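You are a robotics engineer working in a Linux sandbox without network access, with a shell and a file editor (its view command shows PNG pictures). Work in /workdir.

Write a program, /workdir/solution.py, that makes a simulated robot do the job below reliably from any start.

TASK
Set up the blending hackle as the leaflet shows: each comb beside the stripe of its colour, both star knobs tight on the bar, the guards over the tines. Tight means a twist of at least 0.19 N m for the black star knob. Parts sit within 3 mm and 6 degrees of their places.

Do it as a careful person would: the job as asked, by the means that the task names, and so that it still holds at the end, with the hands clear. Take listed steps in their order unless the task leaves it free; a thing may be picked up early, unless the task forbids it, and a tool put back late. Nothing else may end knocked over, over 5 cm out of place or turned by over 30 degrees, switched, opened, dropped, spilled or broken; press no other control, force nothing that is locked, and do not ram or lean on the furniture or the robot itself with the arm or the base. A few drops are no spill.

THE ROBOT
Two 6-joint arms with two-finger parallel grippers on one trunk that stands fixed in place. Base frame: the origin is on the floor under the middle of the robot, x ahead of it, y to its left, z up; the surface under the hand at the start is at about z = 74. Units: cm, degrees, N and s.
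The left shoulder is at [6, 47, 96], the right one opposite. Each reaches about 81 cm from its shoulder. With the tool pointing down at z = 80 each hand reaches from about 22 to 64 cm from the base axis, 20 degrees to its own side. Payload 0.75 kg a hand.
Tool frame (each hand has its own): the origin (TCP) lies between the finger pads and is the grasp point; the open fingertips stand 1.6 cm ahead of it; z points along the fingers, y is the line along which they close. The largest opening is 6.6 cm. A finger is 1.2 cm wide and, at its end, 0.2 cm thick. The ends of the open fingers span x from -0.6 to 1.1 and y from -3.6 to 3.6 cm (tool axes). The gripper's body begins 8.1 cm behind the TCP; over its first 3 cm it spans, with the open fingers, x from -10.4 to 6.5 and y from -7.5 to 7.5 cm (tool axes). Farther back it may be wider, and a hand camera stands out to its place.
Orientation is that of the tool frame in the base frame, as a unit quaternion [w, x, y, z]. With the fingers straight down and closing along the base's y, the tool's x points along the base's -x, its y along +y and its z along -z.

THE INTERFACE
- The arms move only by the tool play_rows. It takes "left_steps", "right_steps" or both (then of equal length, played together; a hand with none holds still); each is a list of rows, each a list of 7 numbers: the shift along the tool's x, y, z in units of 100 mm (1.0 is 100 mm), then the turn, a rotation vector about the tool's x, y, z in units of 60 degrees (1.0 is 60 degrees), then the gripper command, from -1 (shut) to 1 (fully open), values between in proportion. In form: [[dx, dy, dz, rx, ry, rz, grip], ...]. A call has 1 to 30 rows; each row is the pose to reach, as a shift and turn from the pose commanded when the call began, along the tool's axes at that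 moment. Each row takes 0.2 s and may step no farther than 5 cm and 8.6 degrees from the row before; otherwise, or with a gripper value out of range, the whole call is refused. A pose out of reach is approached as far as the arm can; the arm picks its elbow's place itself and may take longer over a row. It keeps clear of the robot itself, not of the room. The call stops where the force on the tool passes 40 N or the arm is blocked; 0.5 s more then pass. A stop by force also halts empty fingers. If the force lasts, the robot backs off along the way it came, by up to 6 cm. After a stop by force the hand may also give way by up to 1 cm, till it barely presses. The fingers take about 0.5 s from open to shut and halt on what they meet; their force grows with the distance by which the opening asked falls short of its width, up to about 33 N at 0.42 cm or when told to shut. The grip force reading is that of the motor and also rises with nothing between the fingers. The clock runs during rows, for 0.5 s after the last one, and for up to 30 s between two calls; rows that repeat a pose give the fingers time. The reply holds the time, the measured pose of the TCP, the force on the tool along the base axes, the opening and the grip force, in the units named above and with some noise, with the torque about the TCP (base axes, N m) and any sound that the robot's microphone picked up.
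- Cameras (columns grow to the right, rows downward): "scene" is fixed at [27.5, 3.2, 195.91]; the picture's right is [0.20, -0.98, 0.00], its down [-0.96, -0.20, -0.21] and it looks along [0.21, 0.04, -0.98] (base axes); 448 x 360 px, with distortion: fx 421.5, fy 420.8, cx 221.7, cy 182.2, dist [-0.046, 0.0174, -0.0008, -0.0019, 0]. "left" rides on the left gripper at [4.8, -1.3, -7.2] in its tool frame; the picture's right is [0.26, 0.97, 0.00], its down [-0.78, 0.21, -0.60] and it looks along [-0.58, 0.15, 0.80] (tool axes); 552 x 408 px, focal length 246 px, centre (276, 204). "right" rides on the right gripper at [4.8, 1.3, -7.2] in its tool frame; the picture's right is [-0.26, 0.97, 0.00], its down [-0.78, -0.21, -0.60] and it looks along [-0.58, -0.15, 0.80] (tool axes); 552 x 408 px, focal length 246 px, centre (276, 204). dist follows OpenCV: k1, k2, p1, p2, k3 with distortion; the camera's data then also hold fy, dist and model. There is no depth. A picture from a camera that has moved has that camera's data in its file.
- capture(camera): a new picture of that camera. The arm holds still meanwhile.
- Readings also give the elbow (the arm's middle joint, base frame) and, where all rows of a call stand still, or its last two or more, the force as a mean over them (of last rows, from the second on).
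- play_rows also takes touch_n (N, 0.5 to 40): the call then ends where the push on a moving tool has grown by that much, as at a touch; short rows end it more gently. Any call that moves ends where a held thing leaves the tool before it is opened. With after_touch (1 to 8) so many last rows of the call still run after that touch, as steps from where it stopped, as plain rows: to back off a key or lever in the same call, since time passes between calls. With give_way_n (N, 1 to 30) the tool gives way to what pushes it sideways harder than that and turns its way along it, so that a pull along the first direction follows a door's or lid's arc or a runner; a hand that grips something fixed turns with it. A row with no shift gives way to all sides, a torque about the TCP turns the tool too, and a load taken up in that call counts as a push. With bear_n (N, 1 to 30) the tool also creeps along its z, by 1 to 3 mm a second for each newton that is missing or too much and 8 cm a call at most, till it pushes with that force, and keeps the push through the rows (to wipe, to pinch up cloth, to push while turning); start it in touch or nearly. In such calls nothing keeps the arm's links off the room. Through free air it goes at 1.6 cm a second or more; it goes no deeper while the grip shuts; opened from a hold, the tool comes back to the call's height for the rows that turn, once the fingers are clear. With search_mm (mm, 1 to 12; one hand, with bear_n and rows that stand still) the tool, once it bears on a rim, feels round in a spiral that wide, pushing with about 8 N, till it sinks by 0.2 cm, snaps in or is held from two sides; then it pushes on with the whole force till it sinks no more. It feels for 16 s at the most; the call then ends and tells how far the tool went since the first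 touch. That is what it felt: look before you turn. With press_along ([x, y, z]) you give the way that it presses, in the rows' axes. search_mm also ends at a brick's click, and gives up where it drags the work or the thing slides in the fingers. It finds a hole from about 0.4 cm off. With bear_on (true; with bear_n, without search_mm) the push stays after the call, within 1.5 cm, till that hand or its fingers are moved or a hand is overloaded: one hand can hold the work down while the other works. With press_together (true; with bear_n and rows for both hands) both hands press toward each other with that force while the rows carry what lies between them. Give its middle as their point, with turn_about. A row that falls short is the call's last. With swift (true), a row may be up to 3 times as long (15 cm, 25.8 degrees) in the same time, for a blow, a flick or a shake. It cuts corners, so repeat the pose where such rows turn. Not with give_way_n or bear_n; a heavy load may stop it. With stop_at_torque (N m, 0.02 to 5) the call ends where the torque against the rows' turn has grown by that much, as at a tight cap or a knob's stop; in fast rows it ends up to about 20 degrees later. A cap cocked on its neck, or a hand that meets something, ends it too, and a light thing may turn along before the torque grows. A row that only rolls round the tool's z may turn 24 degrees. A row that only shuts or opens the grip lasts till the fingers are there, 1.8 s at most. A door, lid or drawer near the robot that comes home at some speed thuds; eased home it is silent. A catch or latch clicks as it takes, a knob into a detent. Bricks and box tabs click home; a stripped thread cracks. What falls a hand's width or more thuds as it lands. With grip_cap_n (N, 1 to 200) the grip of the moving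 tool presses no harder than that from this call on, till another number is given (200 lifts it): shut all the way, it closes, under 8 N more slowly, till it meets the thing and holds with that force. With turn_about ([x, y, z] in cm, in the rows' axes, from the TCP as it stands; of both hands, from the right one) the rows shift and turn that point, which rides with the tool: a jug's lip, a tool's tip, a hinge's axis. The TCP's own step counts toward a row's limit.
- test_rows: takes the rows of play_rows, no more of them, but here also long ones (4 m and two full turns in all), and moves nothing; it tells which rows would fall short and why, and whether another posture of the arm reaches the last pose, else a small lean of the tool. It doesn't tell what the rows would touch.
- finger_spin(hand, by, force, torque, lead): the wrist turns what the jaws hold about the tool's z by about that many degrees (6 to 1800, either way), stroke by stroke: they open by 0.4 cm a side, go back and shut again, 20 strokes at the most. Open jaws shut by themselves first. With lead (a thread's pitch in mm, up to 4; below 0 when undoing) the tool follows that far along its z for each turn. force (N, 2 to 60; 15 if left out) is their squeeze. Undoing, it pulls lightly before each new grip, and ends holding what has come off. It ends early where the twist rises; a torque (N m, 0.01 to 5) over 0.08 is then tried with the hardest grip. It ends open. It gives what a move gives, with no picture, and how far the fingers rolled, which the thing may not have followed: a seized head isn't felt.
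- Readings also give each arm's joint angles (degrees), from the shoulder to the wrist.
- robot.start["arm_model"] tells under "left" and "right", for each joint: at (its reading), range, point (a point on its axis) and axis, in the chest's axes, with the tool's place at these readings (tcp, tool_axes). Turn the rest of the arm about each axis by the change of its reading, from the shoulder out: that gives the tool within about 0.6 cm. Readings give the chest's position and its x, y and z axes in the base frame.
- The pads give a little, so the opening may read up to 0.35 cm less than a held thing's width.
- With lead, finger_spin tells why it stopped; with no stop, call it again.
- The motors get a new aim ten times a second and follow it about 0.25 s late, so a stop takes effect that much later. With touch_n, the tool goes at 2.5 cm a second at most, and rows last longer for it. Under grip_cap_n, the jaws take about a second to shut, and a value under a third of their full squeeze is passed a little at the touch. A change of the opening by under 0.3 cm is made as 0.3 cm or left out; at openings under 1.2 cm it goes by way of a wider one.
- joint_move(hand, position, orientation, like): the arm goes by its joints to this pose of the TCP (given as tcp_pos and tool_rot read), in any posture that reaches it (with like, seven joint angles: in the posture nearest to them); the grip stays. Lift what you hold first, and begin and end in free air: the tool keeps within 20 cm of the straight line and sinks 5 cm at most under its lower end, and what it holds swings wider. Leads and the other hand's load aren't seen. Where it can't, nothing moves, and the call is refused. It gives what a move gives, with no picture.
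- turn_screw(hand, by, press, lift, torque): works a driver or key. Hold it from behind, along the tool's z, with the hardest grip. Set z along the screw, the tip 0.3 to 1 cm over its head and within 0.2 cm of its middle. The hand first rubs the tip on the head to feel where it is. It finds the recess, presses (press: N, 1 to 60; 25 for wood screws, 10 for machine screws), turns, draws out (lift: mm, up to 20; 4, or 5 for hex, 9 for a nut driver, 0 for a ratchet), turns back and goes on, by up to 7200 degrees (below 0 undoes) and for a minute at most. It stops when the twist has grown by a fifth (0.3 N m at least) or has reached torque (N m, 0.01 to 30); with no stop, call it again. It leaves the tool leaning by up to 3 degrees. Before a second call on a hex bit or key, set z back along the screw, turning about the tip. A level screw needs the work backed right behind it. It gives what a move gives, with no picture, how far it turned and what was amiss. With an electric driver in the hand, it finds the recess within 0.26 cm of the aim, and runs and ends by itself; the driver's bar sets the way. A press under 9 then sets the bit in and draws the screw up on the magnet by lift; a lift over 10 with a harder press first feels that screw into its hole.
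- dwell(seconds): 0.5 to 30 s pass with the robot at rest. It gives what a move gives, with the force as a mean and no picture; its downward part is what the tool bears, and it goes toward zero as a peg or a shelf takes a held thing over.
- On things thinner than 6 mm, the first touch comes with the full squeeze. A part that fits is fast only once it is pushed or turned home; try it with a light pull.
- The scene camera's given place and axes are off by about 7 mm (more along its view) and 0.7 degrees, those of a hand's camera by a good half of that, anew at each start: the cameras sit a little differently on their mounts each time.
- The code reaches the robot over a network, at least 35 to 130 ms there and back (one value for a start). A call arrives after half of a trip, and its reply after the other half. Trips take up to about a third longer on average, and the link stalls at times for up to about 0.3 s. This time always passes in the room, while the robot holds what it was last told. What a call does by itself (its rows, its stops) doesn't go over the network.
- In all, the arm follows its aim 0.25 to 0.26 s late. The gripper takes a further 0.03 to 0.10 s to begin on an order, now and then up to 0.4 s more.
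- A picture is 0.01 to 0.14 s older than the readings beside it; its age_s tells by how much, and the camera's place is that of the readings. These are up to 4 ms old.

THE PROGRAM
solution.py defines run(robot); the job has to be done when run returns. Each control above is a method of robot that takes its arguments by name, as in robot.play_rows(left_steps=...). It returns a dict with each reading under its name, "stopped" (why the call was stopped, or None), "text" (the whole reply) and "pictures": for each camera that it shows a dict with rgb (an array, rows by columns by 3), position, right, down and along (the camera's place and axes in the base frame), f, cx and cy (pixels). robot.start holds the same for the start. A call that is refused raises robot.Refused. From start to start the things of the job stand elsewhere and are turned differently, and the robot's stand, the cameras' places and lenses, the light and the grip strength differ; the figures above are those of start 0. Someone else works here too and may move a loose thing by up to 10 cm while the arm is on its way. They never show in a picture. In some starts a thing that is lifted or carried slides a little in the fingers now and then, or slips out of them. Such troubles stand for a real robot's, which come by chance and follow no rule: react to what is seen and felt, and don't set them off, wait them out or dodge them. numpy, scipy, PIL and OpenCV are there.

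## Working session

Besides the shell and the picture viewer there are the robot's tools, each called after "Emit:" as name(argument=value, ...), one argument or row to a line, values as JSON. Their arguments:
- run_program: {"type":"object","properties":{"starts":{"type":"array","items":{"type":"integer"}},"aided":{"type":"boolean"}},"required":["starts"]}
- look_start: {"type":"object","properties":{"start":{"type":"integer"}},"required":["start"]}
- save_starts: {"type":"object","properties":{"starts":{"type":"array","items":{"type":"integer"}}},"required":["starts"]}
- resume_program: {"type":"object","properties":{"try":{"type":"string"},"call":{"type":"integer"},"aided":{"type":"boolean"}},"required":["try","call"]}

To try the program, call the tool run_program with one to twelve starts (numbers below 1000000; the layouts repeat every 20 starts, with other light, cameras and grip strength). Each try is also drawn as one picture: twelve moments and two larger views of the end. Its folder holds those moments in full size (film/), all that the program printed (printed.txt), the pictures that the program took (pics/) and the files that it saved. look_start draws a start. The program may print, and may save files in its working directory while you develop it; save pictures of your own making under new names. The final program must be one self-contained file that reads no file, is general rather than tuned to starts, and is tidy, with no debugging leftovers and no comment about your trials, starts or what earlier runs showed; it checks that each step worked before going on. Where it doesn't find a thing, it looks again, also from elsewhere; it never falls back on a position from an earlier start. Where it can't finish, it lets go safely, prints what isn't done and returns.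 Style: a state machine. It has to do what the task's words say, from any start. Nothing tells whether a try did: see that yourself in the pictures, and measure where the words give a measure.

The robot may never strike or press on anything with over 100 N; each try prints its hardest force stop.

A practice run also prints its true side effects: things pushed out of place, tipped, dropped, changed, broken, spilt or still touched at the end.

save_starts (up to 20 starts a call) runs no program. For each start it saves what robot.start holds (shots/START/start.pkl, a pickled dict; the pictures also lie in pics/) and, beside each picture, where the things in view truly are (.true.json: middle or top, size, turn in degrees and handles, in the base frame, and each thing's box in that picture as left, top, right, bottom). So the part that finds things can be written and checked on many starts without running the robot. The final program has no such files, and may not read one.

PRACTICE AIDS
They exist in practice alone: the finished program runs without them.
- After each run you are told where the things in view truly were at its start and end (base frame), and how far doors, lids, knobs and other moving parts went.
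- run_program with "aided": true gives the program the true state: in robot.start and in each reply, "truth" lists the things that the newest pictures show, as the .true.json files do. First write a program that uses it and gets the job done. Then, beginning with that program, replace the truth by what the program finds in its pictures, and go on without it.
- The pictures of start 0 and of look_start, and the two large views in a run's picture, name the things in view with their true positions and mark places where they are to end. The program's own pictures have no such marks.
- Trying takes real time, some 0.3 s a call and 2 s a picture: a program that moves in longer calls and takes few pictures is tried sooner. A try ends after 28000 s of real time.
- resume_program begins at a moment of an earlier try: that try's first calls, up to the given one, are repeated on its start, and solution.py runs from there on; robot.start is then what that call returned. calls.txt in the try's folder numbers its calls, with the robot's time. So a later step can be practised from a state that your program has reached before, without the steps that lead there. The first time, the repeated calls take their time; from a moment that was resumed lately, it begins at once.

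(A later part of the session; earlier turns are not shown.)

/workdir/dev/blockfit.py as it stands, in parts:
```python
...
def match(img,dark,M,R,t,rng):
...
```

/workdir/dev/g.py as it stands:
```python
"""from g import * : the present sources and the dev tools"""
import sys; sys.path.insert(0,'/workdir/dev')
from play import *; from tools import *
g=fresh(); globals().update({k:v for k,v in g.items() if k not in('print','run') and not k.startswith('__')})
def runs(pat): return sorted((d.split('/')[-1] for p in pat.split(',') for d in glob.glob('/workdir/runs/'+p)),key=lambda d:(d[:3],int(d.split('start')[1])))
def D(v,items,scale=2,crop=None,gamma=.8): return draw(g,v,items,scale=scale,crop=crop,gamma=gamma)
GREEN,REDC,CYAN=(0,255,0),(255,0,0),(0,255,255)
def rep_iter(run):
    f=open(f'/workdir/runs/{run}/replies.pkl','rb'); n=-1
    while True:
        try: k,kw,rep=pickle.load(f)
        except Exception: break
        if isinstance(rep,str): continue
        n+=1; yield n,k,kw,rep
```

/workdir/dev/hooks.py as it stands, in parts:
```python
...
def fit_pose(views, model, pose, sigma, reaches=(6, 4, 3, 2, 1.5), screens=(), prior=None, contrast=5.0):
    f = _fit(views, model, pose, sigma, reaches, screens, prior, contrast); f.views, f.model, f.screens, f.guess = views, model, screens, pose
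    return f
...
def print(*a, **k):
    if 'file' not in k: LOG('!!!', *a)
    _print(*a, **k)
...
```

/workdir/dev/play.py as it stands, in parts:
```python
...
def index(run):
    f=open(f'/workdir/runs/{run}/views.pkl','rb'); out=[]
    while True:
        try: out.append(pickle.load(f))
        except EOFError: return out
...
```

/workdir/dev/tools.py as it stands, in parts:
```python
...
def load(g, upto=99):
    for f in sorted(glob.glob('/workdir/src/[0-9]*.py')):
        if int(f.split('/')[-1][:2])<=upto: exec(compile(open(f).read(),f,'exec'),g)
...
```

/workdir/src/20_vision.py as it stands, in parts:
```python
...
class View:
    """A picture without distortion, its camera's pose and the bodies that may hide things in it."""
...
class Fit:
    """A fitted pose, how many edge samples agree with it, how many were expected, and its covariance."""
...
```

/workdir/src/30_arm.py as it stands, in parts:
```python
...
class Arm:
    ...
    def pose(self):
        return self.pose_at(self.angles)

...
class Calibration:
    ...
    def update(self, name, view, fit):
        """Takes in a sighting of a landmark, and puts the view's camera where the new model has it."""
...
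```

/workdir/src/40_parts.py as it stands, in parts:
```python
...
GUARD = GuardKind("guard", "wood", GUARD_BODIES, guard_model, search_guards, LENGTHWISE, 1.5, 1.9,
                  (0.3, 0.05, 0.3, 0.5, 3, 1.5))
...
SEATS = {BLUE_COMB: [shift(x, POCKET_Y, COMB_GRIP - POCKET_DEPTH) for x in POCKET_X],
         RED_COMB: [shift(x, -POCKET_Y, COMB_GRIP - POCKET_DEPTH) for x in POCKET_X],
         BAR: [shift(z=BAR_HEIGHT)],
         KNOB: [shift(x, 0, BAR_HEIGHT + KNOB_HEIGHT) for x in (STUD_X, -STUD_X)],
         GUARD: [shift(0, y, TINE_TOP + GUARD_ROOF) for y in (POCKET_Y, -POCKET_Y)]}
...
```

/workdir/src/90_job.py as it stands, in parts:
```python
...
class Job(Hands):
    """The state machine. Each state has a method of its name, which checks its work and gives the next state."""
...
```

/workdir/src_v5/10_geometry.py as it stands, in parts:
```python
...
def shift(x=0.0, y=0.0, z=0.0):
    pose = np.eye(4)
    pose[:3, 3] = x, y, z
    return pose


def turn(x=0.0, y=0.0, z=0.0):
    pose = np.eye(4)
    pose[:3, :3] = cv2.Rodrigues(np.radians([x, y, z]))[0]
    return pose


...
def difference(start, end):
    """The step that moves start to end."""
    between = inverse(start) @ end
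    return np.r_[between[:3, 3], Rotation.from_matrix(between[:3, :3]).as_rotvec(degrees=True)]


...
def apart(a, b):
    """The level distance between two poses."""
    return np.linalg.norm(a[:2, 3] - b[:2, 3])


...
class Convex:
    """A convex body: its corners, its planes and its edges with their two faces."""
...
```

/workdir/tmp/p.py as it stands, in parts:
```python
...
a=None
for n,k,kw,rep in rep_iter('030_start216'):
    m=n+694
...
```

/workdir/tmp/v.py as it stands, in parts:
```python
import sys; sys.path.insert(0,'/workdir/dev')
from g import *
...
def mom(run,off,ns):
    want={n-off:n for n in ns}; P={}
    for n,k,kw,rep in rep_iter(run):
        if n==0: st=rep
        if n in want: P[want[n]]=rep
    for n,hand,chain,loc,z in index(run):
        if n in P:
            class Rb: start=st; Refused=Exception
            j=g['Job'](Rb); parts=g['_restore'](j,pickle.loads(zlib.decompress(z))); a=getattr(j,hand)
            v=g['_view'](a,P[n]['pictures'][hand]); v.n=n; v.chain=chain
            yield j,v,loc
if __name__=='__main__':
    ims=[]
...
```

```bash
cd /workdir; cat tmp/v.py; cat > tmp/gr.py <<'E'
import sys; sys.path.insert(0,'/workdir/dev')
from g import *
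import zlib
def mom(run,off,test):
    R={n+off:(k,kw,rep) for n,k,kw,rep in rep_iter(run) if n==0 or (k=='capture' and kw['camera']!='scene')}
    st=R[off][2]
    for n,hand,chain,loc,z in index(run):
        if not test(n,chain): continue
        class Rb: start=dict(st,pictures={h:R[n][2]['pictures'][hand] for h in('left','right')}); Refused=Exception
        j=Job(Rb); g['_restore'](j,pickle.loads(zlib.decompress(z))); a=getattr(j,hand)
        v=g['_view'](a,R[n][2]['pictures'][hand]); v.n=n; v.chain=chain; yield j,v,loc
def truths(run):
    T={}
    for l in open(f'/workdir/runs/{run}/log.txt'):
        m=re.match(r'TRUTH (\S+) (?:free )?#(\d+) (.*)',l)
        if m: T[int(m[2])]=[t for t in eval(m[3]) if 'tine' in t[0] and t[1][2]>84]
    return T
if __name__=='__main__':
    out=[]
    for run in('029_start216','030_start216'):
        T=truths(run)
        for j,v,loc in mom(run,694,lambda n,c:(n-1 in T and 'seated' not in c) or (n+1 in T and 'seated' in c)):
            t=T.get(v.n-1) if 'seated' not in v.chain else T[v.n+1]
            seat=loc['seat']; v.arm=None
            out.append((run,v.n,'seated' in v.chain,v,j.block,seat,t,[(p.kind.name,p.pose) for p in j.fitted]))
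    for o in out: o[3].screens=[(p,[b.corners for b in B]) for p,B in o[3].screens]
    pickle.dump([(r,n,s,dict(vars(v),rgb=v.rgb.astype('f2')),b,se,t,f) for r,n,s,v,b,se,t,f in out],open('/workdir/tmp/gr.pkl','wb')); print(len(out))
E
python tmp/gr.py
cat > tmp/gr2.py <<'E'
import sys; sys.path.insert(0,'/workdir/dev')
from g import *
KINDS={k.name:k for k in SEATS}
def data():
    for r,n,s,d,b,seat,t,fitted in pickle.load(open('/workdir/tmp/gr.pkl','rb')):
        v=View.__new__(View); vars(v).update(d); v.rgb=v.rgb.astype('f4'); v.screens=[(p,[Convex(c) for c in B]) for p,B in v.screens]
        seat=min(SEATS[GUARD],key=lambda x:apart(x,seat)); place=b@seat
        tr=min(t,key=lambda x:np.linalg.norm(np.array(x[1][:2])-place[:2,3]))
        sc=[(b@p,KINDS[k].bodies) for k,p in fitted if not(k=='guard' and apart(p,seat)<1)]
        yield r,n,s,v,place,tr[3],sc
if __name__=='__main__':
    for r,n,s,v,place,tilt,sc in data():
        if s: continue
        fs=[fit_pose([v],GUARD.model,place@shift(z=-1.7)@turn(x=roll)@shift(z=1.7),[.3,.3,.15,5,.7,1],(9,6,4,3,2,1.5),sc) for roll in(0,5,-5,10,-10)]
        f=max(fs,key=Fit.worth)
        print(r[:3],n,'truth',tilt,'fit %.1f'%np.degrees(f.pose[2,1]),'%.2f'%f.share,difference(place,f.pose)[[0,1,2,5]],[(round(np.degrees(x.pose[2,1])),x.count) for x in fs])
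E
python tmp/gr2.py | sed 's/  */ /g; s/\[ /[/g'
```

```text
import sys; sys.path.insert(0,'/workdir/dev')
from g import *
import play, tools, zlib
def mom(run,off,ns):
    want={n-off:n for n in ns}; P={}
    for n,k,kw,rep in rep_iter(run):
        if n==0: st=rep
        if n in want: P[want[n]]=rep
    for n,hand,chain,loc,z in index(run):
        if n in P:
            class Rb: start=st; Refused=Exception
            j=g['Job'](Rb); parts=g['_restore'](j,pickle.loads(zlib.decompress(z))); a=getattr(j,hand)
            v=g['_view'](a,P[n]['pictures'][hand]); v.n=n; v.chain=chain
            yield j,v,loc
if __name__=='__main__':
    ims=[]
    for j,v,loc in mom('027_start112',696,[870,877]):
        a=j.right; it=[(j.block,block_model,GREEN,j.screens([BLOCK]))]
        if a.part: it.append((a.pose@a.hold,guard_model,REDC))
        ims.append(D(v,it,1.5))
    sheet(ims,2)
63
029 725 truth 4 fit 4.0 0.93 [-0.02 -0.16 -0.02 -0.19] [(4, 215), (4, 212), (-4, 120), (4, 215), (4, 213)]
029 759 truth 1 fit -1.2 0.98 [-0.02 -0. 0.01 -0.22] [(-1, 165), (-1, 165), (-1, 165), (-1, 165), (-1, 165)]
029 798 truth 6 fit 5.7 0.87 [-0.05 -0.15 -0.04 0.06] [(6, 151), (6, 150), (6, 152), (6, 151), (-3, 58)]
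029 804 truth 4 fit 3.5 0.93 [-0.04 -0.11 -0.07 0.23] [(3, 155), (4, 155), (3, 155), (4, 156), (-4, 129)]
029 810 truth 3 fit 2.5 0.92 [-0.04 -0.09 -0.06 0.14] [(2, 155), (3, 155), (2, 155), (3, 155), (2, 155)]
029 816 truth 5 fit 4.4 0.89 [-0.03 -0.12 -0.04 0.13] [(4, 153), (4, 154), (4, 151), (5, 154), (-7, 64)]
029 822 truth 7 fit 6.0 0.87 [-0.05 -0.14 -0.02 0.09] [(6, 152), (6, 153), (6, 152), (6, 153), (-6, 48)]
029 828 truth 7 fit 6.3 0.90 [-0.07 -0.16 -0.04 0.04] [(6, 157), (6, 152), (6, 156), (6, 152), (-3, 54)]
029 834 truth 5 fit 4.6 0.89 [-0.04 -0.13 -0.03 0.18] [(5, 155), (5, 155), (5, 155), (5, 155), (-7, 60)]
029 865 truth 0 fit 1.1 0.96 [-0. -0.04 -0.07 0.19] [(1, 160), (1, 160), (1, 160), (1, 160), (1, 160)]
029 907 truth 1 fit -0.7 0.84 [-0.05 -0.02 -0.03 0.5 ] [(-1, 141), (-1, 142), (-1, 141), (-1, 143), (-1, 142)]
029 940 truth 1 fit 0.1 0.98 [-0.02 -0.03 -0.07 -0.04] [(0, 162), (0, 162), (0, 162), (0, 162), (0, 162)]
029 980 truth 1 fit -0.7 0.92 [-0.18 -0.03 -0.03 -0.52] [(-1, 154), (4, 119), (-1, 154), (4, 117), (-10, 88)]
029 1014 truth 1 fit -0.7 0.97 [0.01 -0.01 -0.02 0.08] [(-1, 162), (-1, 162), (-5, 128), (-1, 162), (-5, 126)]
030 755 truth 5 fit 5.1 0.93 [-0.03 -0.2 -0.06 0.45] [(5, 152), (5, 151), (-2, 122), (5, 151), (-2, 121)]
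030 765 truth 3 fit 2.6 0.90 [-0.08 -0.1 -0.05 0.17] [(3, 144), (3, 145), (3, 144), (3, 145), (3, 144)]
030 775 truth 3 fit 2.9 0.89 [-0.08 -0.09 -0.03 0.18] [(3, 144), (3, 144), (3, 144), (3, 144), (3, 144)]
030 828 truth 4 fit 4.4 0.97 [-0.08 -0.14 -0.07 0.23] [(4, 158), (4, 158), (4, 158), (4, 158), (-3, 115)]
030 841 truth 9 fit -8.2 1.00 [-0. 0.21 -0.05 0.13] [(-8, 159), (6, 111), (-8, 159), (6, 110), (-8, 159)]
030 854 truth 5 fit -4.1 0.99 [-0.01 0.12 -0.02 0.58] [(-3, 157), (-3, 157), (-4, 159), (5, 113), (-4, 159)]
030 867 truth 10 fit -10.0 0.99 [0.09 0.32 -0.08 0.18] [(-3, 145), (6, 110), (-10, 157), (13, 86), (-10, 157)]
030 880 truth 10 fit -9.2 0.97 [0.1 0.27 -0.06 0.06] [(-9, 155), (2, 106), (-4, 150), (11, 89), (-10, 155)]
030 893 truth 11 fit -10.5 0.98 [0.19 0.34 -0.06 0.01] [(6, 114), (6, 117), (-10, 152), (13, 103), (-10, 154)]
030 922 truth 6 fit -2.5 0.94 [-0.05 0.11 -0. 0.09] [(-3, 152), (-5, 149), (-5, 149), (-5, 146), (-6, 150)]
030 935 truth 0 fit 0.5 0.91 [-0. -0.02 -0.03 0.4 ] [(0, 146), (1, 146), (0, 147), (1, 146), (0, 146)]
030 964 truth 4 fit -3.4 1.00 [-0.13 0.13 -0.05 0.04] [(-3, 160), (-3, 158), (-3, 159), (4, 115), (-4, 158)]
030 973 truth 3 fit 3.2 0.97 [-0.17 -0.05 -0.07 0.32] [(3, 157), (3, 157), (3, 157), (3, 157), (-3, 117)]
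030 986 truth 4 fit 3.6 0.81 [-0.09 -0.05 0.06 0.7 ] [(4, 133), (4, 133), (-2, 121), (4, 133), (-2, 133)]
030 999 truth 3 fit -5.4 0.82 [-0.08 0.11 -0.01 0.54] [(1, 125), (2, 98), (-5, 131), (7, 102), (-6, 128)]
030 1012 truth 0 fit -0.0 0.79 [-0.03 0.05 0.07 0.36] [(0, 129), (-2, 124), (-3, 127), (0, 128), (-3, 128)]
030 1025 truth 4 fit 4.1 0.82 [-0.01 -0.09 0.02 0.62] [(4, 133), (4, 133), (-2, 121), (4, 134), (-2, 121)]
030 1054 truth 4 fit 3.5 0.93 [-0.04 -0.13 -0.05 -0.37] [(3, 152), (4, 152), (3, 152), (4, 152), (-4, 105)]
030 1067 truth 3 fit -2.4 0.97 [-0.11 0.06 -0.05 -0.06] [(-3, 155), (-3, 155), (-3, 154), (-2, 156), (-4, 154)]
030 1084 truth 5 fit 4.9 0.96 [-0.3 -0.11 -0.07 0.15] [(4, 130), (4, 131), (5, 163), (4, 132), (5, 164)]
030 1097 truth 1 fit 1.6 0.94 [-0.27 -0.04 -0.08 0.73] [(2, 153), (2, 153), (2, 153), (2, 153), (-2, 137)]
030 1126 truth 3 fit 2.7 0.93 [-0.1 -0.09 -0.07 -0.55] [(3, 149), (3, 150), (3, 148), (3, 150), (3, 148)]
030 1139 truth 4 fit 3.7 0.91 [-0.2 -0.11 -0.03 -0.32] [(4, 148), (4, 147), (4, 148), (4, 147), (4, 147)]
030 1144 truth 3 fit -2.1 0.80 [-0.07 0.03 0.01 0.36] [(-2, 111), (-2, 119), (-4, 123), (-2, 123), (-2, 128)]
030 1157 truth 2 fit -0.8 0.73 [-0.1 -0.01 -0.05 0.14] [(-3, 106), (-3, 106), (-3, 105), (-1, 118), (-3, 108)]
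030 1186 truth 7 fit 6.0 0.80 [0. -0.17 0.1 0.26] [(6, 131), (6, 132), (-2, 111), (6, 132), (-2, 60)]
030 1198 truth 4 fit 3.3 0.80 [0.03 -0.05 0.07 0.53] [(3, 132), (3, 132), (-2, 126), (4, 132), (-2, 127)]
030 1211 truth 6 fit -5.2 0.98 [-0.27 0.19 -0.06 0.2 ] [(1, 129), (7, 96), (-5, 159), (8, 93), (-5, 159)]
030 1224 truth 1 fit 0.8 0.77 [0.03 -0.01 0.09 0.09] [(1, 126), (1, 126), (1, 127), (1, 125), (-3, 126)]
030 1237 truth 2 fit -0.2 0.74 [0.04 -0.01 0.09 0.33] [(0, 122), (0, 122), (-2, 120), (0, 121), (-3, 119)]
030 1250 truth 10 fit 8.0 0.78 [0.05 -0.23 0.11 0.08] [(8, 135), (8, 135), (-1, 58), (8, 133), (-1, 61)]
```

```bash
cd /workdir && cat build.sh && wc -l src/*.py && cat src/70_hands.py
```

```text
#!/bin/bash
# build.sh final | dev [python lines put before the hooks]
cd /workdir
case "$1" in
 final) cat src/[0-9]*.py > solution.py;;
 dev) { cat src/[0-9]*.py; echo; echo "$2"; cat dev/hooks.py; } > solution.py;;
esac
python -m py_compile solution.py
   125 src/10_geometry.py
   290 src/20_vision.py
   406 src/30_arm.py
   322 src/40_parts.py
   167 src/50_room.py
    92 src/60_tow.py
   360 src/70_hands.py
   436 src/90_job.py
  2198 total


# ------------------------------------------------------------------ handling the parts

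RETREAT = 4.5  # a hand looks at a part from this far before its grasp
CLOSE = (20, 14, *WIDE[1:])  # the reaches of a fit from that near
TRIALS = np.r_[np.zeros((3, 2)), ring(0.1, 0, 4)[:, :2], ring(0.18, 0, 4, 45)[:, :2]]  # offsets from a seat, in turn
# How a part may have slid in the fingers: the share of its edges under which that is tried, its drops, its swings.
SLIDES = [(0.93, (0, 0.4, 0.8, 1.3), (0,)), (0.93, (0, 0.4, 0.8, 1.3), (6, -6, 14, -14)), (0.75, (-0.5, -1), (0,))]


def lean_of(tool):
    return np.degrees(np.arctan2(-tool[2, 0], -tool[2, 2]))


def excess_lean(tool):
    return lean_of(tool) - np.clip(lean_of(tool), *LEANS)


class Hands(Room):
    """Moves the hands among the things; takes parts, carries them, fits them and sets them down."""

    def holders(self):
        return [arm for arm in self.arms if arm.part]

    def nearest_arm(self, pose):
        return min(self.arms, key=lambda arm: arm.distance(pose[:3, 3]))

    @staticmethod
    def lowest(arm, pose):
        """The height of the lowest point of the hand at this pose, with what it holds."""
        shapes = [*finger_screens(pose, arm.opening), (pose, [PALM])]
        if arm.part:
            shapes.append((pose @ arm.hold, arm.part.kind.bodies))
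        return min(apply(place, body.corners)[:, 2].min() for place, bodies in shapes for body in bodies)

    def raised(self, arm, pose):
        for _ in range(2):
            pose = arm.nearest(shift(z=max(0, SAFE - self.lowest(arm, pose))) @ pose)
        return pose

    def travel(self, goals):
        """Leads the hands to their goals, high over all things. Two hands with one part go straight."""
        paths = {}
        for arm, goal in goals.items():
            ends = [arm.solve(self.raised(arm, pose)) for pose in (arm.pose, goal)]
            way = np.linspace(*ends, 2 if len(self.holders()) == 2 else 8)
            paths[arm] = arm.route([*(self.raised(arm, arm.pose_at(angles)) for angles in way), goal],
                                   2.5 if arm.part else 3.5)
        drive(paths)

    @staticmethod
    def rise(arms, height):
        drive({arm: arm.route([arm.nearest(shift(z=height) @ arm.pose)], 1.2) for arm in arms})

    def park(self, *arms):
        away = [arm for arm in arms if apart(arm.pose, lookout(arm, 0)) > 2]
        if away:
            self.travel({arm: lookout(arm, 0) for arm in away})

    def make_way(self, arm):
        self.park(*(other for other in self.arms if other is not arm))

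    def clearance(self, pose, opening, obstacles):
        """How far the hand keeps from the obstacles and from the wall at the table's right end."""
        shapes = [*finger_screens(pose, opening), (pose, [PALM, WRIST])]
        return min(min(body.distance(apply(inverse(place), obstacles)).min(),
                       apply(place, body.corners)[:, 1].min() - self.wall + 1)
                   for place, bodies in shapes for body in bodies)

    def strain(self, arm, wanted, opening, obstacles, tipping=20.0):
        """How ill a tool pose suits the arm among the obstacles. The hand may be tipped so far to reach it."""
        pose = arm.nearest(wanted)
        angles, tipped = arm.solve(pose), np.linalg.norm(difference(wanted, pose)[3:])
        pitch, spin = angles[4:]
        if not in_range(angles) or tipped > tipping or abs(spin) > 150:
            return np.inf
        gap = min(self.clearance(shift(z=z) @ pose, opening, obstacles) for z in (0, 1.5, 3))
        strain = (tipped / 8 + abs(spin) / 90 + abs(spin - arm.angles[5]) / 300 + max(22 - pitch, 0) / 8
                  + 6 * max(0.7 - gap, 0))
        return strain if strain < 12 else np.inf

    def easiest(self, arm, poses, opening, but=(), tipping=20.0, burdens=0.0):
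        """The number of the tool pose that suits best, or None."""
        obstacles = self.obstacles(but)
        costs = np.add([self.strain(arm, pose, opening, obstacles, tipping) for pose in poses], burdens)
        return int(costs.argmin()) if np.isfinite(costs).any() else None

    def grasp_for(self, arm, part, grasps):
        """The best of the grasps; a hand that is before the part already likes to stay as it is.

        A toppled part has its own grasps, of which those are best that let it be stood up."""
        burdens = 0.0
        if toppled(part.pose):
            grasps = part.kind.righting_grasps(part.pose)
            burdens = np.array([abs(excess_lean(grasp)) / 8 + (lean_of(grasp) ** 2 + lean_of(part.pose @ grasp) ** 2) / 2000
                                for grasp in grasps])
        poses = [part.pose @ grasp for grasp in grasps]
        if np.linalg.norm(arm.tips - part.pose[:3, 3]) < 2 * RETREAT:
            burdens = burdens + np.array([np.linalg.norm(difference(arm.pose, pose)[3:]) / 25 for pose in poses])
        best = self.easiest(arm, poses, part.kind.opening, [part], burdens=burdens)
        return None if best is None else grasps[best]

    def grasps_towards(self, arm, part, wish):
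        """Grasps that can take the part, with about the lean that the hand needs to reach the wish, or None."""
        kind, leans = part.kind, range(8, 41, 4)
        needed = next((lean for lean in leans if any(arm.reaches(wish @ grasp) for grasp in kind.grasps(lean))), 40)
        for lean in sorted(leans, key=lambda lean: abs(lean - needed - 3)):
            if self.grasp_for(arm, part, kind.grasps(lean)) is not None:
                return kind.grasps(lean)
        return None

    def sight(self, arm, part):
        """The pose of a loose part as the hand before it sees it."""
        view, kind = arm.view(), part.kind
        screens = self.screens([part])
        fit = kind.fit(view, part.pose, CLOSE, screens)
        if fit.share < 0.7:
            view.hide(screens)
            guesses = kind.search([view], part.pose[:2, 3] - 11, part.pose[:2, 3] + 11)[:3]
            fit = max([fit, *(kind.fit(view, guess, WIDE) for guess in guesses)], key=Fit.worth)
        if fit.share < 0.85 and kind.falls:
            near = fit.pose if fit.share > 0.3 else part.pose
            fit = max([fit, *(kind.fit(view, kind.lying(near, fall), WIDE, screens, 2)
                              for fall in [np.eye(4), *kind.falls])], key=Fit.worth)
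        if fit.share < 0.55 or fit.count < 15:
            raise Trouble(f"the {kind.name} is not where it was")
        turned = difference(part.pose, fit.pose)[5]
        return fit.pose @ turn(z=wrap(turned, kind.symmetry) - turned)

    def take(self, part, choices):
        """Takes a loose part; choices tells for each hand that is to hold it the grasps to choose from."""
        kind, seen = part.kind, None
        for _ in range(4):
            grasps = {arm: self.grasp_for(arm, part, options) for arm, options in choices.items()}
            if any(grasp is None for grasp in grasps.values()):
                raise (Rethink if seen else Trouble)(f"the fingers can't get at the {kind.name}")
            hovers = {arm: arm.nearest(part.pose @ grasp @ shift(z=-RETREAT)) for arm, grasp in grasps.items()}
            if seen and all(within(arm.pose, hover, 2, 25) for arm, hover in hovers.items()):
                break
            for arm in choices:
                arm.opening = max(kind.opening, 4.0)
            self.travel(hovers)
            seen = {arm: self.sight(arm, part) for arm in choices}
            before, part.pose = part.pose, next(iter(seen.values()))
            if toppled(before) != toppled(part.pose):
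                raise Rethink(f"the {kind.name} lies otherwise than it seemed")
        else:
            raise Trouble(f"the {kind.name} does not stay in one place")
        grip(choices, kind.opening)
        goals = {arm: seen[arm] @ grasp for arm, grasp in grasps.items()}
        self.move_over(goals, [shift(z=3), shift()], 1.2)
        if any(arm.tips[2] > (goal @ TIPS)[2, 3] + 0.2 for arm, goal in goals.items()):
            self.move_over(goals, [shift()], 0.4)
        grip(choices, 0)
        if not all(kind.fills(arm.width) for arm in choices):
            raise Trouble(f"the fingers did not get the {kind.name}")
        self.loose.remove(part)
        for arm in choices:
            arm.part = part
            arm.hold = arm.taken = kind.squared(inverse(arm.pose) @ seen[arm])
        self.rise(choices, 3)
        for arm in choices:
            self.see_held(arm, arm.view())

    def lookalikes(self, part):
        """The bodies against which a comb shows no edge: the other combs and the stripe of its colour."""
        kind = part.kind
        if kind.colour not in STRIPES:
            return []
        return [(self.block, [STRIPES[kind.colour]])] + [(pose, kind.bodies[:2]) for pose, other in self.things([part])
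                                                         if other is kind]

    def see_held(self, arm, view):
        """Measures how the part lies in the fingers: much as it was taken, unless it has clearly slid or swung."""
        kind, held = arm.part.kind, arm.pose @ arm.hold
        screens = [*self.screens([arm.part, BLOCK]), view.veil(self.lookalikes(arm.part))]
        fit = max((fit_pose([view], kind.model, held, kind.play, reaches, screens, arm.pose @ arm.taken)
                   for reaches in (WIDE[-3:], WIDE)), key=Fit.worth)
        for doubt, drops, angles in SLIDES:
            if fit.share < doubt:
                guesses = [shift(z=-drop) @ arm.pose @ TIPS @ turn(y=angle) @ inverse(TIPS) @ arm.hold
                           for drop in drops for angle in angles]
                guesses += [held @ variant for variant in kind.variants[1:3]]
                slid = best_fit([view], kind.model, guesses, np.multiply(kind.play, [2, 1, 1, 1, 1, 1]), WIDE[1:], screens, 1)
                if slid.worth() > 1.25 * fit.worth() and slid.share > 0.72:
                    fit, arm.taken = slid, inverse(arm.pose) @ slid.pose
        if not kind.fills(arm.width) or fit.share < 0.5 and kind.tint(view, held) < -0.2:
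            raise Trouble(f"the {kind.name} is not seen in the fingers")
        if fit.share > 0.5:
            arm.hold = inverse(arm.pose) @ fit.pose

    def let_go(self):
        """Opens the hands that hold a part, lifts them off it and gives the part, which counts as loose."""
        arms = self.holders()
        part = arms[0].part
        part.pose = arms[0].pose @ arms[0].hold
        grip(arms, part.kind.release)
        self.loose.append(part)
        for arm in arms:
            arm.part = None
        self.rise(arms, 3.5)
        return part

    def put_down(self, wish):
        """Stands the held part on free ground near the wish, as upright as the hand's lean allows."""
        def standing(arm, spot):
            tool = spot @ inverse(arm.hold)
            tool = tool @ TIPS @ turn(y=excess_lean(tool)) @ inverse(TIPS)
            return shift(z=TABLE - kind.bottom(tool @ arm.hold)) @ tool

        arms = self.holders()
        kind = arms[0].part.kind
        obstacles, least, best = self.obstacles(), np.inf, None
        for cost, spot in self.free_spots(kind, wish):
            for way in (spot @ turn(z=angle) for angle in kind.turns if cost + 2 < least):
                if all(arm.reaches(standing(arm, way)) for arm in arms):
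                    total = cost + 3 * self.strain(arms[0], standing(arms[0], way), kind.opening, obstacles)
                    if total < least:
                        least, best = total, way
        if best is None:
            raise Trouble(f"there is no room for the {kind.name}")
        self.set_down(lambda arm: standing(arm, best))

    def set_down(self, goal):
        """Carries the held part to where it rests on the ground; goal gives each hand's pose there."""
        arms = self.holders()
        self.travel({arm: arm.nearest(shift(z=1.5) @ goal(arm)) for arm in arms})
        for arm in arms:
            self.see_held(arm, arm.view())
        drive({arm: arm.route([arm.nearest(shift(z=-0.15) @ goal(arm))], 0.6) for arm in arms}, free=False)
        self.let_go()

    def see_seat(self, view, seat):
        """The seat as the view has it, or as it is reckoned while known things hide the block."""
        edges = apply(self.block, block_model(apply(inverse(self.block), view.eye))[:, :3])
        block = self.see_block(view) if view.shows(edges, self.screens([BLOCK])).sum() >= 18 else self.block
        if block is None:
            raise Trouble("the block is not where it was")
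        return block @ seat

    @staticmethod
    def foot(arm):
        """The point of the held part's underside that lies under the fingertips, in the tool's frame."""
        return apply(arm.hold, [*apply(inverse(arm.hold), TIPS[:3, 3])[:2], -arm.part.kind.height])

    def aim(self, seat):
        """Looks with each holding hand, and gives the pose that it would have with the part seated.

        A part in two hands pivots in their fingers, so there each hand keeps its lean and minds its own end,
        and what they disagree on lengthwise is shared."""
        goals, arms = {}, self.holders()
        for arm in arms:
            view = arm.view()
            self.see_held(arm, view)
            place, foot = self.see_seat(view, seat), self.foot(arm)
            goal = place @ inverse(arm.hold if len(arms) == 1 else arm.taken)
            goals[arm] = shift(*apply(place @ inverse(arm.hold), foot) - apply(goal, foot)) @ goal
        misses = {arm: self.miss(arm, goal) @ place[:3, 0] for arm, goal in goals.items()}
        shared = np.mean(list(misses.values()))
        return {arm: shift(*(misses[arm] - shared) * place[:3, 0]) @ goal for arm, goal in goals.items()}

    def miss(self, arm, goal):
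        return apply(arm.pose, self.foot(arm)) - apply(goal, self.foot(arm))

    def centre(self, goals):
        """Brings the held part right over its goal with the wrists alone, whose joints stick the least.

        Gives the goals straight under the poses that the hands then have."""
        for _ in range(5):
            steps = {arm: (-self.miss(arm, goal) * [1, 1, 0], difference(arm.pose, goal)[5]) for arm, goal in goals.items()}
            if all(np.linalg.norm(offset) < 0.045 and abs(spin) < 0.5 for offset, spin in steps.values()):
                break
            drive({arm: arm.route([arm.swung(self.foot(arm), offset) @ turn(z=spin)])
                   for arm, (offset, spin) in steps.items()})
        return {arm: shift(z=-self.miss(arm, goal)[2]) @ arm.pose for arm, goal in goals.items()}

    def hover(self, seat, height):
        """Brings the held part to this height over its seat, by looking and moving in turn. Gives the hands' goals."""
        for _ in range(5):
            goals = self.aim(seat)
            misses = np.array([self.miss(*goal) for goal in goals.items()])
            if np.linalg.norm(misses[:, :2], axis=1).max() < 0.12 and np.abs(misses[:, 2] - height).max() < 0.25:
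                break
            self.move_over(goals, [shift(z=height)], 0.5)
        return goals

    @staticmethod
    def move_over(goals, offsets, speed, **options):
        drive({arm: arm.route([arm.nearest(offset @ goal) for offset in offsets], speed)
               for arm, goal in goals.items()}, **options)

    def approach(self, seat, rim, berth=0.0):
        """Carries the held part to just over the rim that it has to pass. High up it keeps a berth lengthwise."""
        aside = shift(*berth * (self.block @ seat)[:3, 0])
        self.travel({arm: self.raised(arm, aside @ self.block @ seat @ inverse(arm.hold)) for arm in self.holders()})
        goals = self.aim(seat)
        height = max(min(self.miss(*goal)[2] for goal in goals.items()) - 1, rim + 1)
        self.move_over(goals, [aside @ shift(z=height), aside @ shift(z=(height + rim + 1) / 2), shift(z=rim + 1)], 1.5)

    def lower(self, seat, rim, rest=0.0, snug=True, feel=False):
        """Lowers the held part into its seat, from over the rim that it has to pass, to where it comes to rest.

        A snug part is centred first and taken past the rim by a step of its own.
        With feel, a hand that is left on the rim again feels round for the way in."""
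        def sinks(targets, depth):
            self.move_over(targets, [shift(z=depth)], 0.4, free=False)
            limit = max(min((rim + rest) / 2, rest + 0.45), depth + 0.35)
            for arm, goal in goals.items():
                if feel and attempt > 1 and self.miss(arm, goal)[2] > limit:
                    arm.feel()
                    grip(goals, 0)
            return all(self.miss(arm, goal)[2] < limit for arm, goal in goals.items())

        for attempt, (x, y) in enumerate(TRIALS):
            goals = self.hover(seat @ shift(x, y), rim + 0.3)
            if not snug or sinks(self.centre(goals), max(rim - 0.6, rest - 0.2)):
                if snug and rim - 0.6 < rest - 0.2 or sinks(goals, rest - 0.2):
                    return
            self.move_over(goals, [shift(z=rim + 0.9)], 0.6)
        raise Trouble(f"the {self.holders()[0].part.kind.name} does not go into its place")

    def vantage(self, arm, kind, place, screens, views):
        """A pose, high over all things and unlike those of the views, that shows a seat well from aslant."""
        foot, scores = apply(place, kind.middle), []
        for swing, back, side in itertools.product((0, 40, -40, 80, -80), (3, 10), (-7, 0, 7)):
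            pose = flat(*foot, yaw_of(arm.pose @ DOWN) + swing) @ hand_pose((-back, side, 0), 0, 10)
            pose = self.raised(arm, pose)
            if arm.reaches(pose):
                view = arm.outlook(pose)
                points = apply(place, kind.seated_model(apply(inverse(place), view.eye))[:, :3])
                fresh = all(np.linalg.norm(view.eye - other.eye) > 6 for other in views)
                aslant = unit(view.eye - foot)[2] < 0.93
                scores.append((view.shows(points, screens).sum() * fresh * aslant * (1 - abs(swing) / 200), pose))
        if not scores:
            raise Trouble(f"the {kind.name}'s place can't be looked at")
        return max(scores, key=lambda score: score[0])[1]

    def seated(self, kind, seat, views, arm=None, but=()):
        """The pose on the block of a part that sits in the seat, or None.

        Views are taken as far as those at hand don't do, and added to them."""
        arm, shares, pose = arm or self.nearest_arm(self.block @ seat), [], None
        screens = self.screens([BLOCK, self.sitter(kind, seat), *but])
        for number in range(len(views) + 3):
            if number == len(views):
                if len(shares) >= 2 and np.mean(shares) < 0.6:
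                    break
                self.make_way(arm)
                arm.opening = OPEN
                self.travel({arm: self.vantage(arm, kind, self.block @ seat, screens, views)})
                views.append(arm.view())
                views[-1].block = self.see_seat(views[-1], np.eye(4))
            view = views[number]
            fit = kind.fit_seated(view, view.block @ seat, screens)
            if fit.expected >= 25 and unit(view.eye - apply(fit.pose, kind.middle))[2] < 0.95:
                pose, shares = inverse(view.block) @ fit.pose, [*shares, fit.share]
                if fit.share > 0.75:
                    return pose
        return pose if len(shares) >= 2 and np.mean(shares) > 0.66 else None
```

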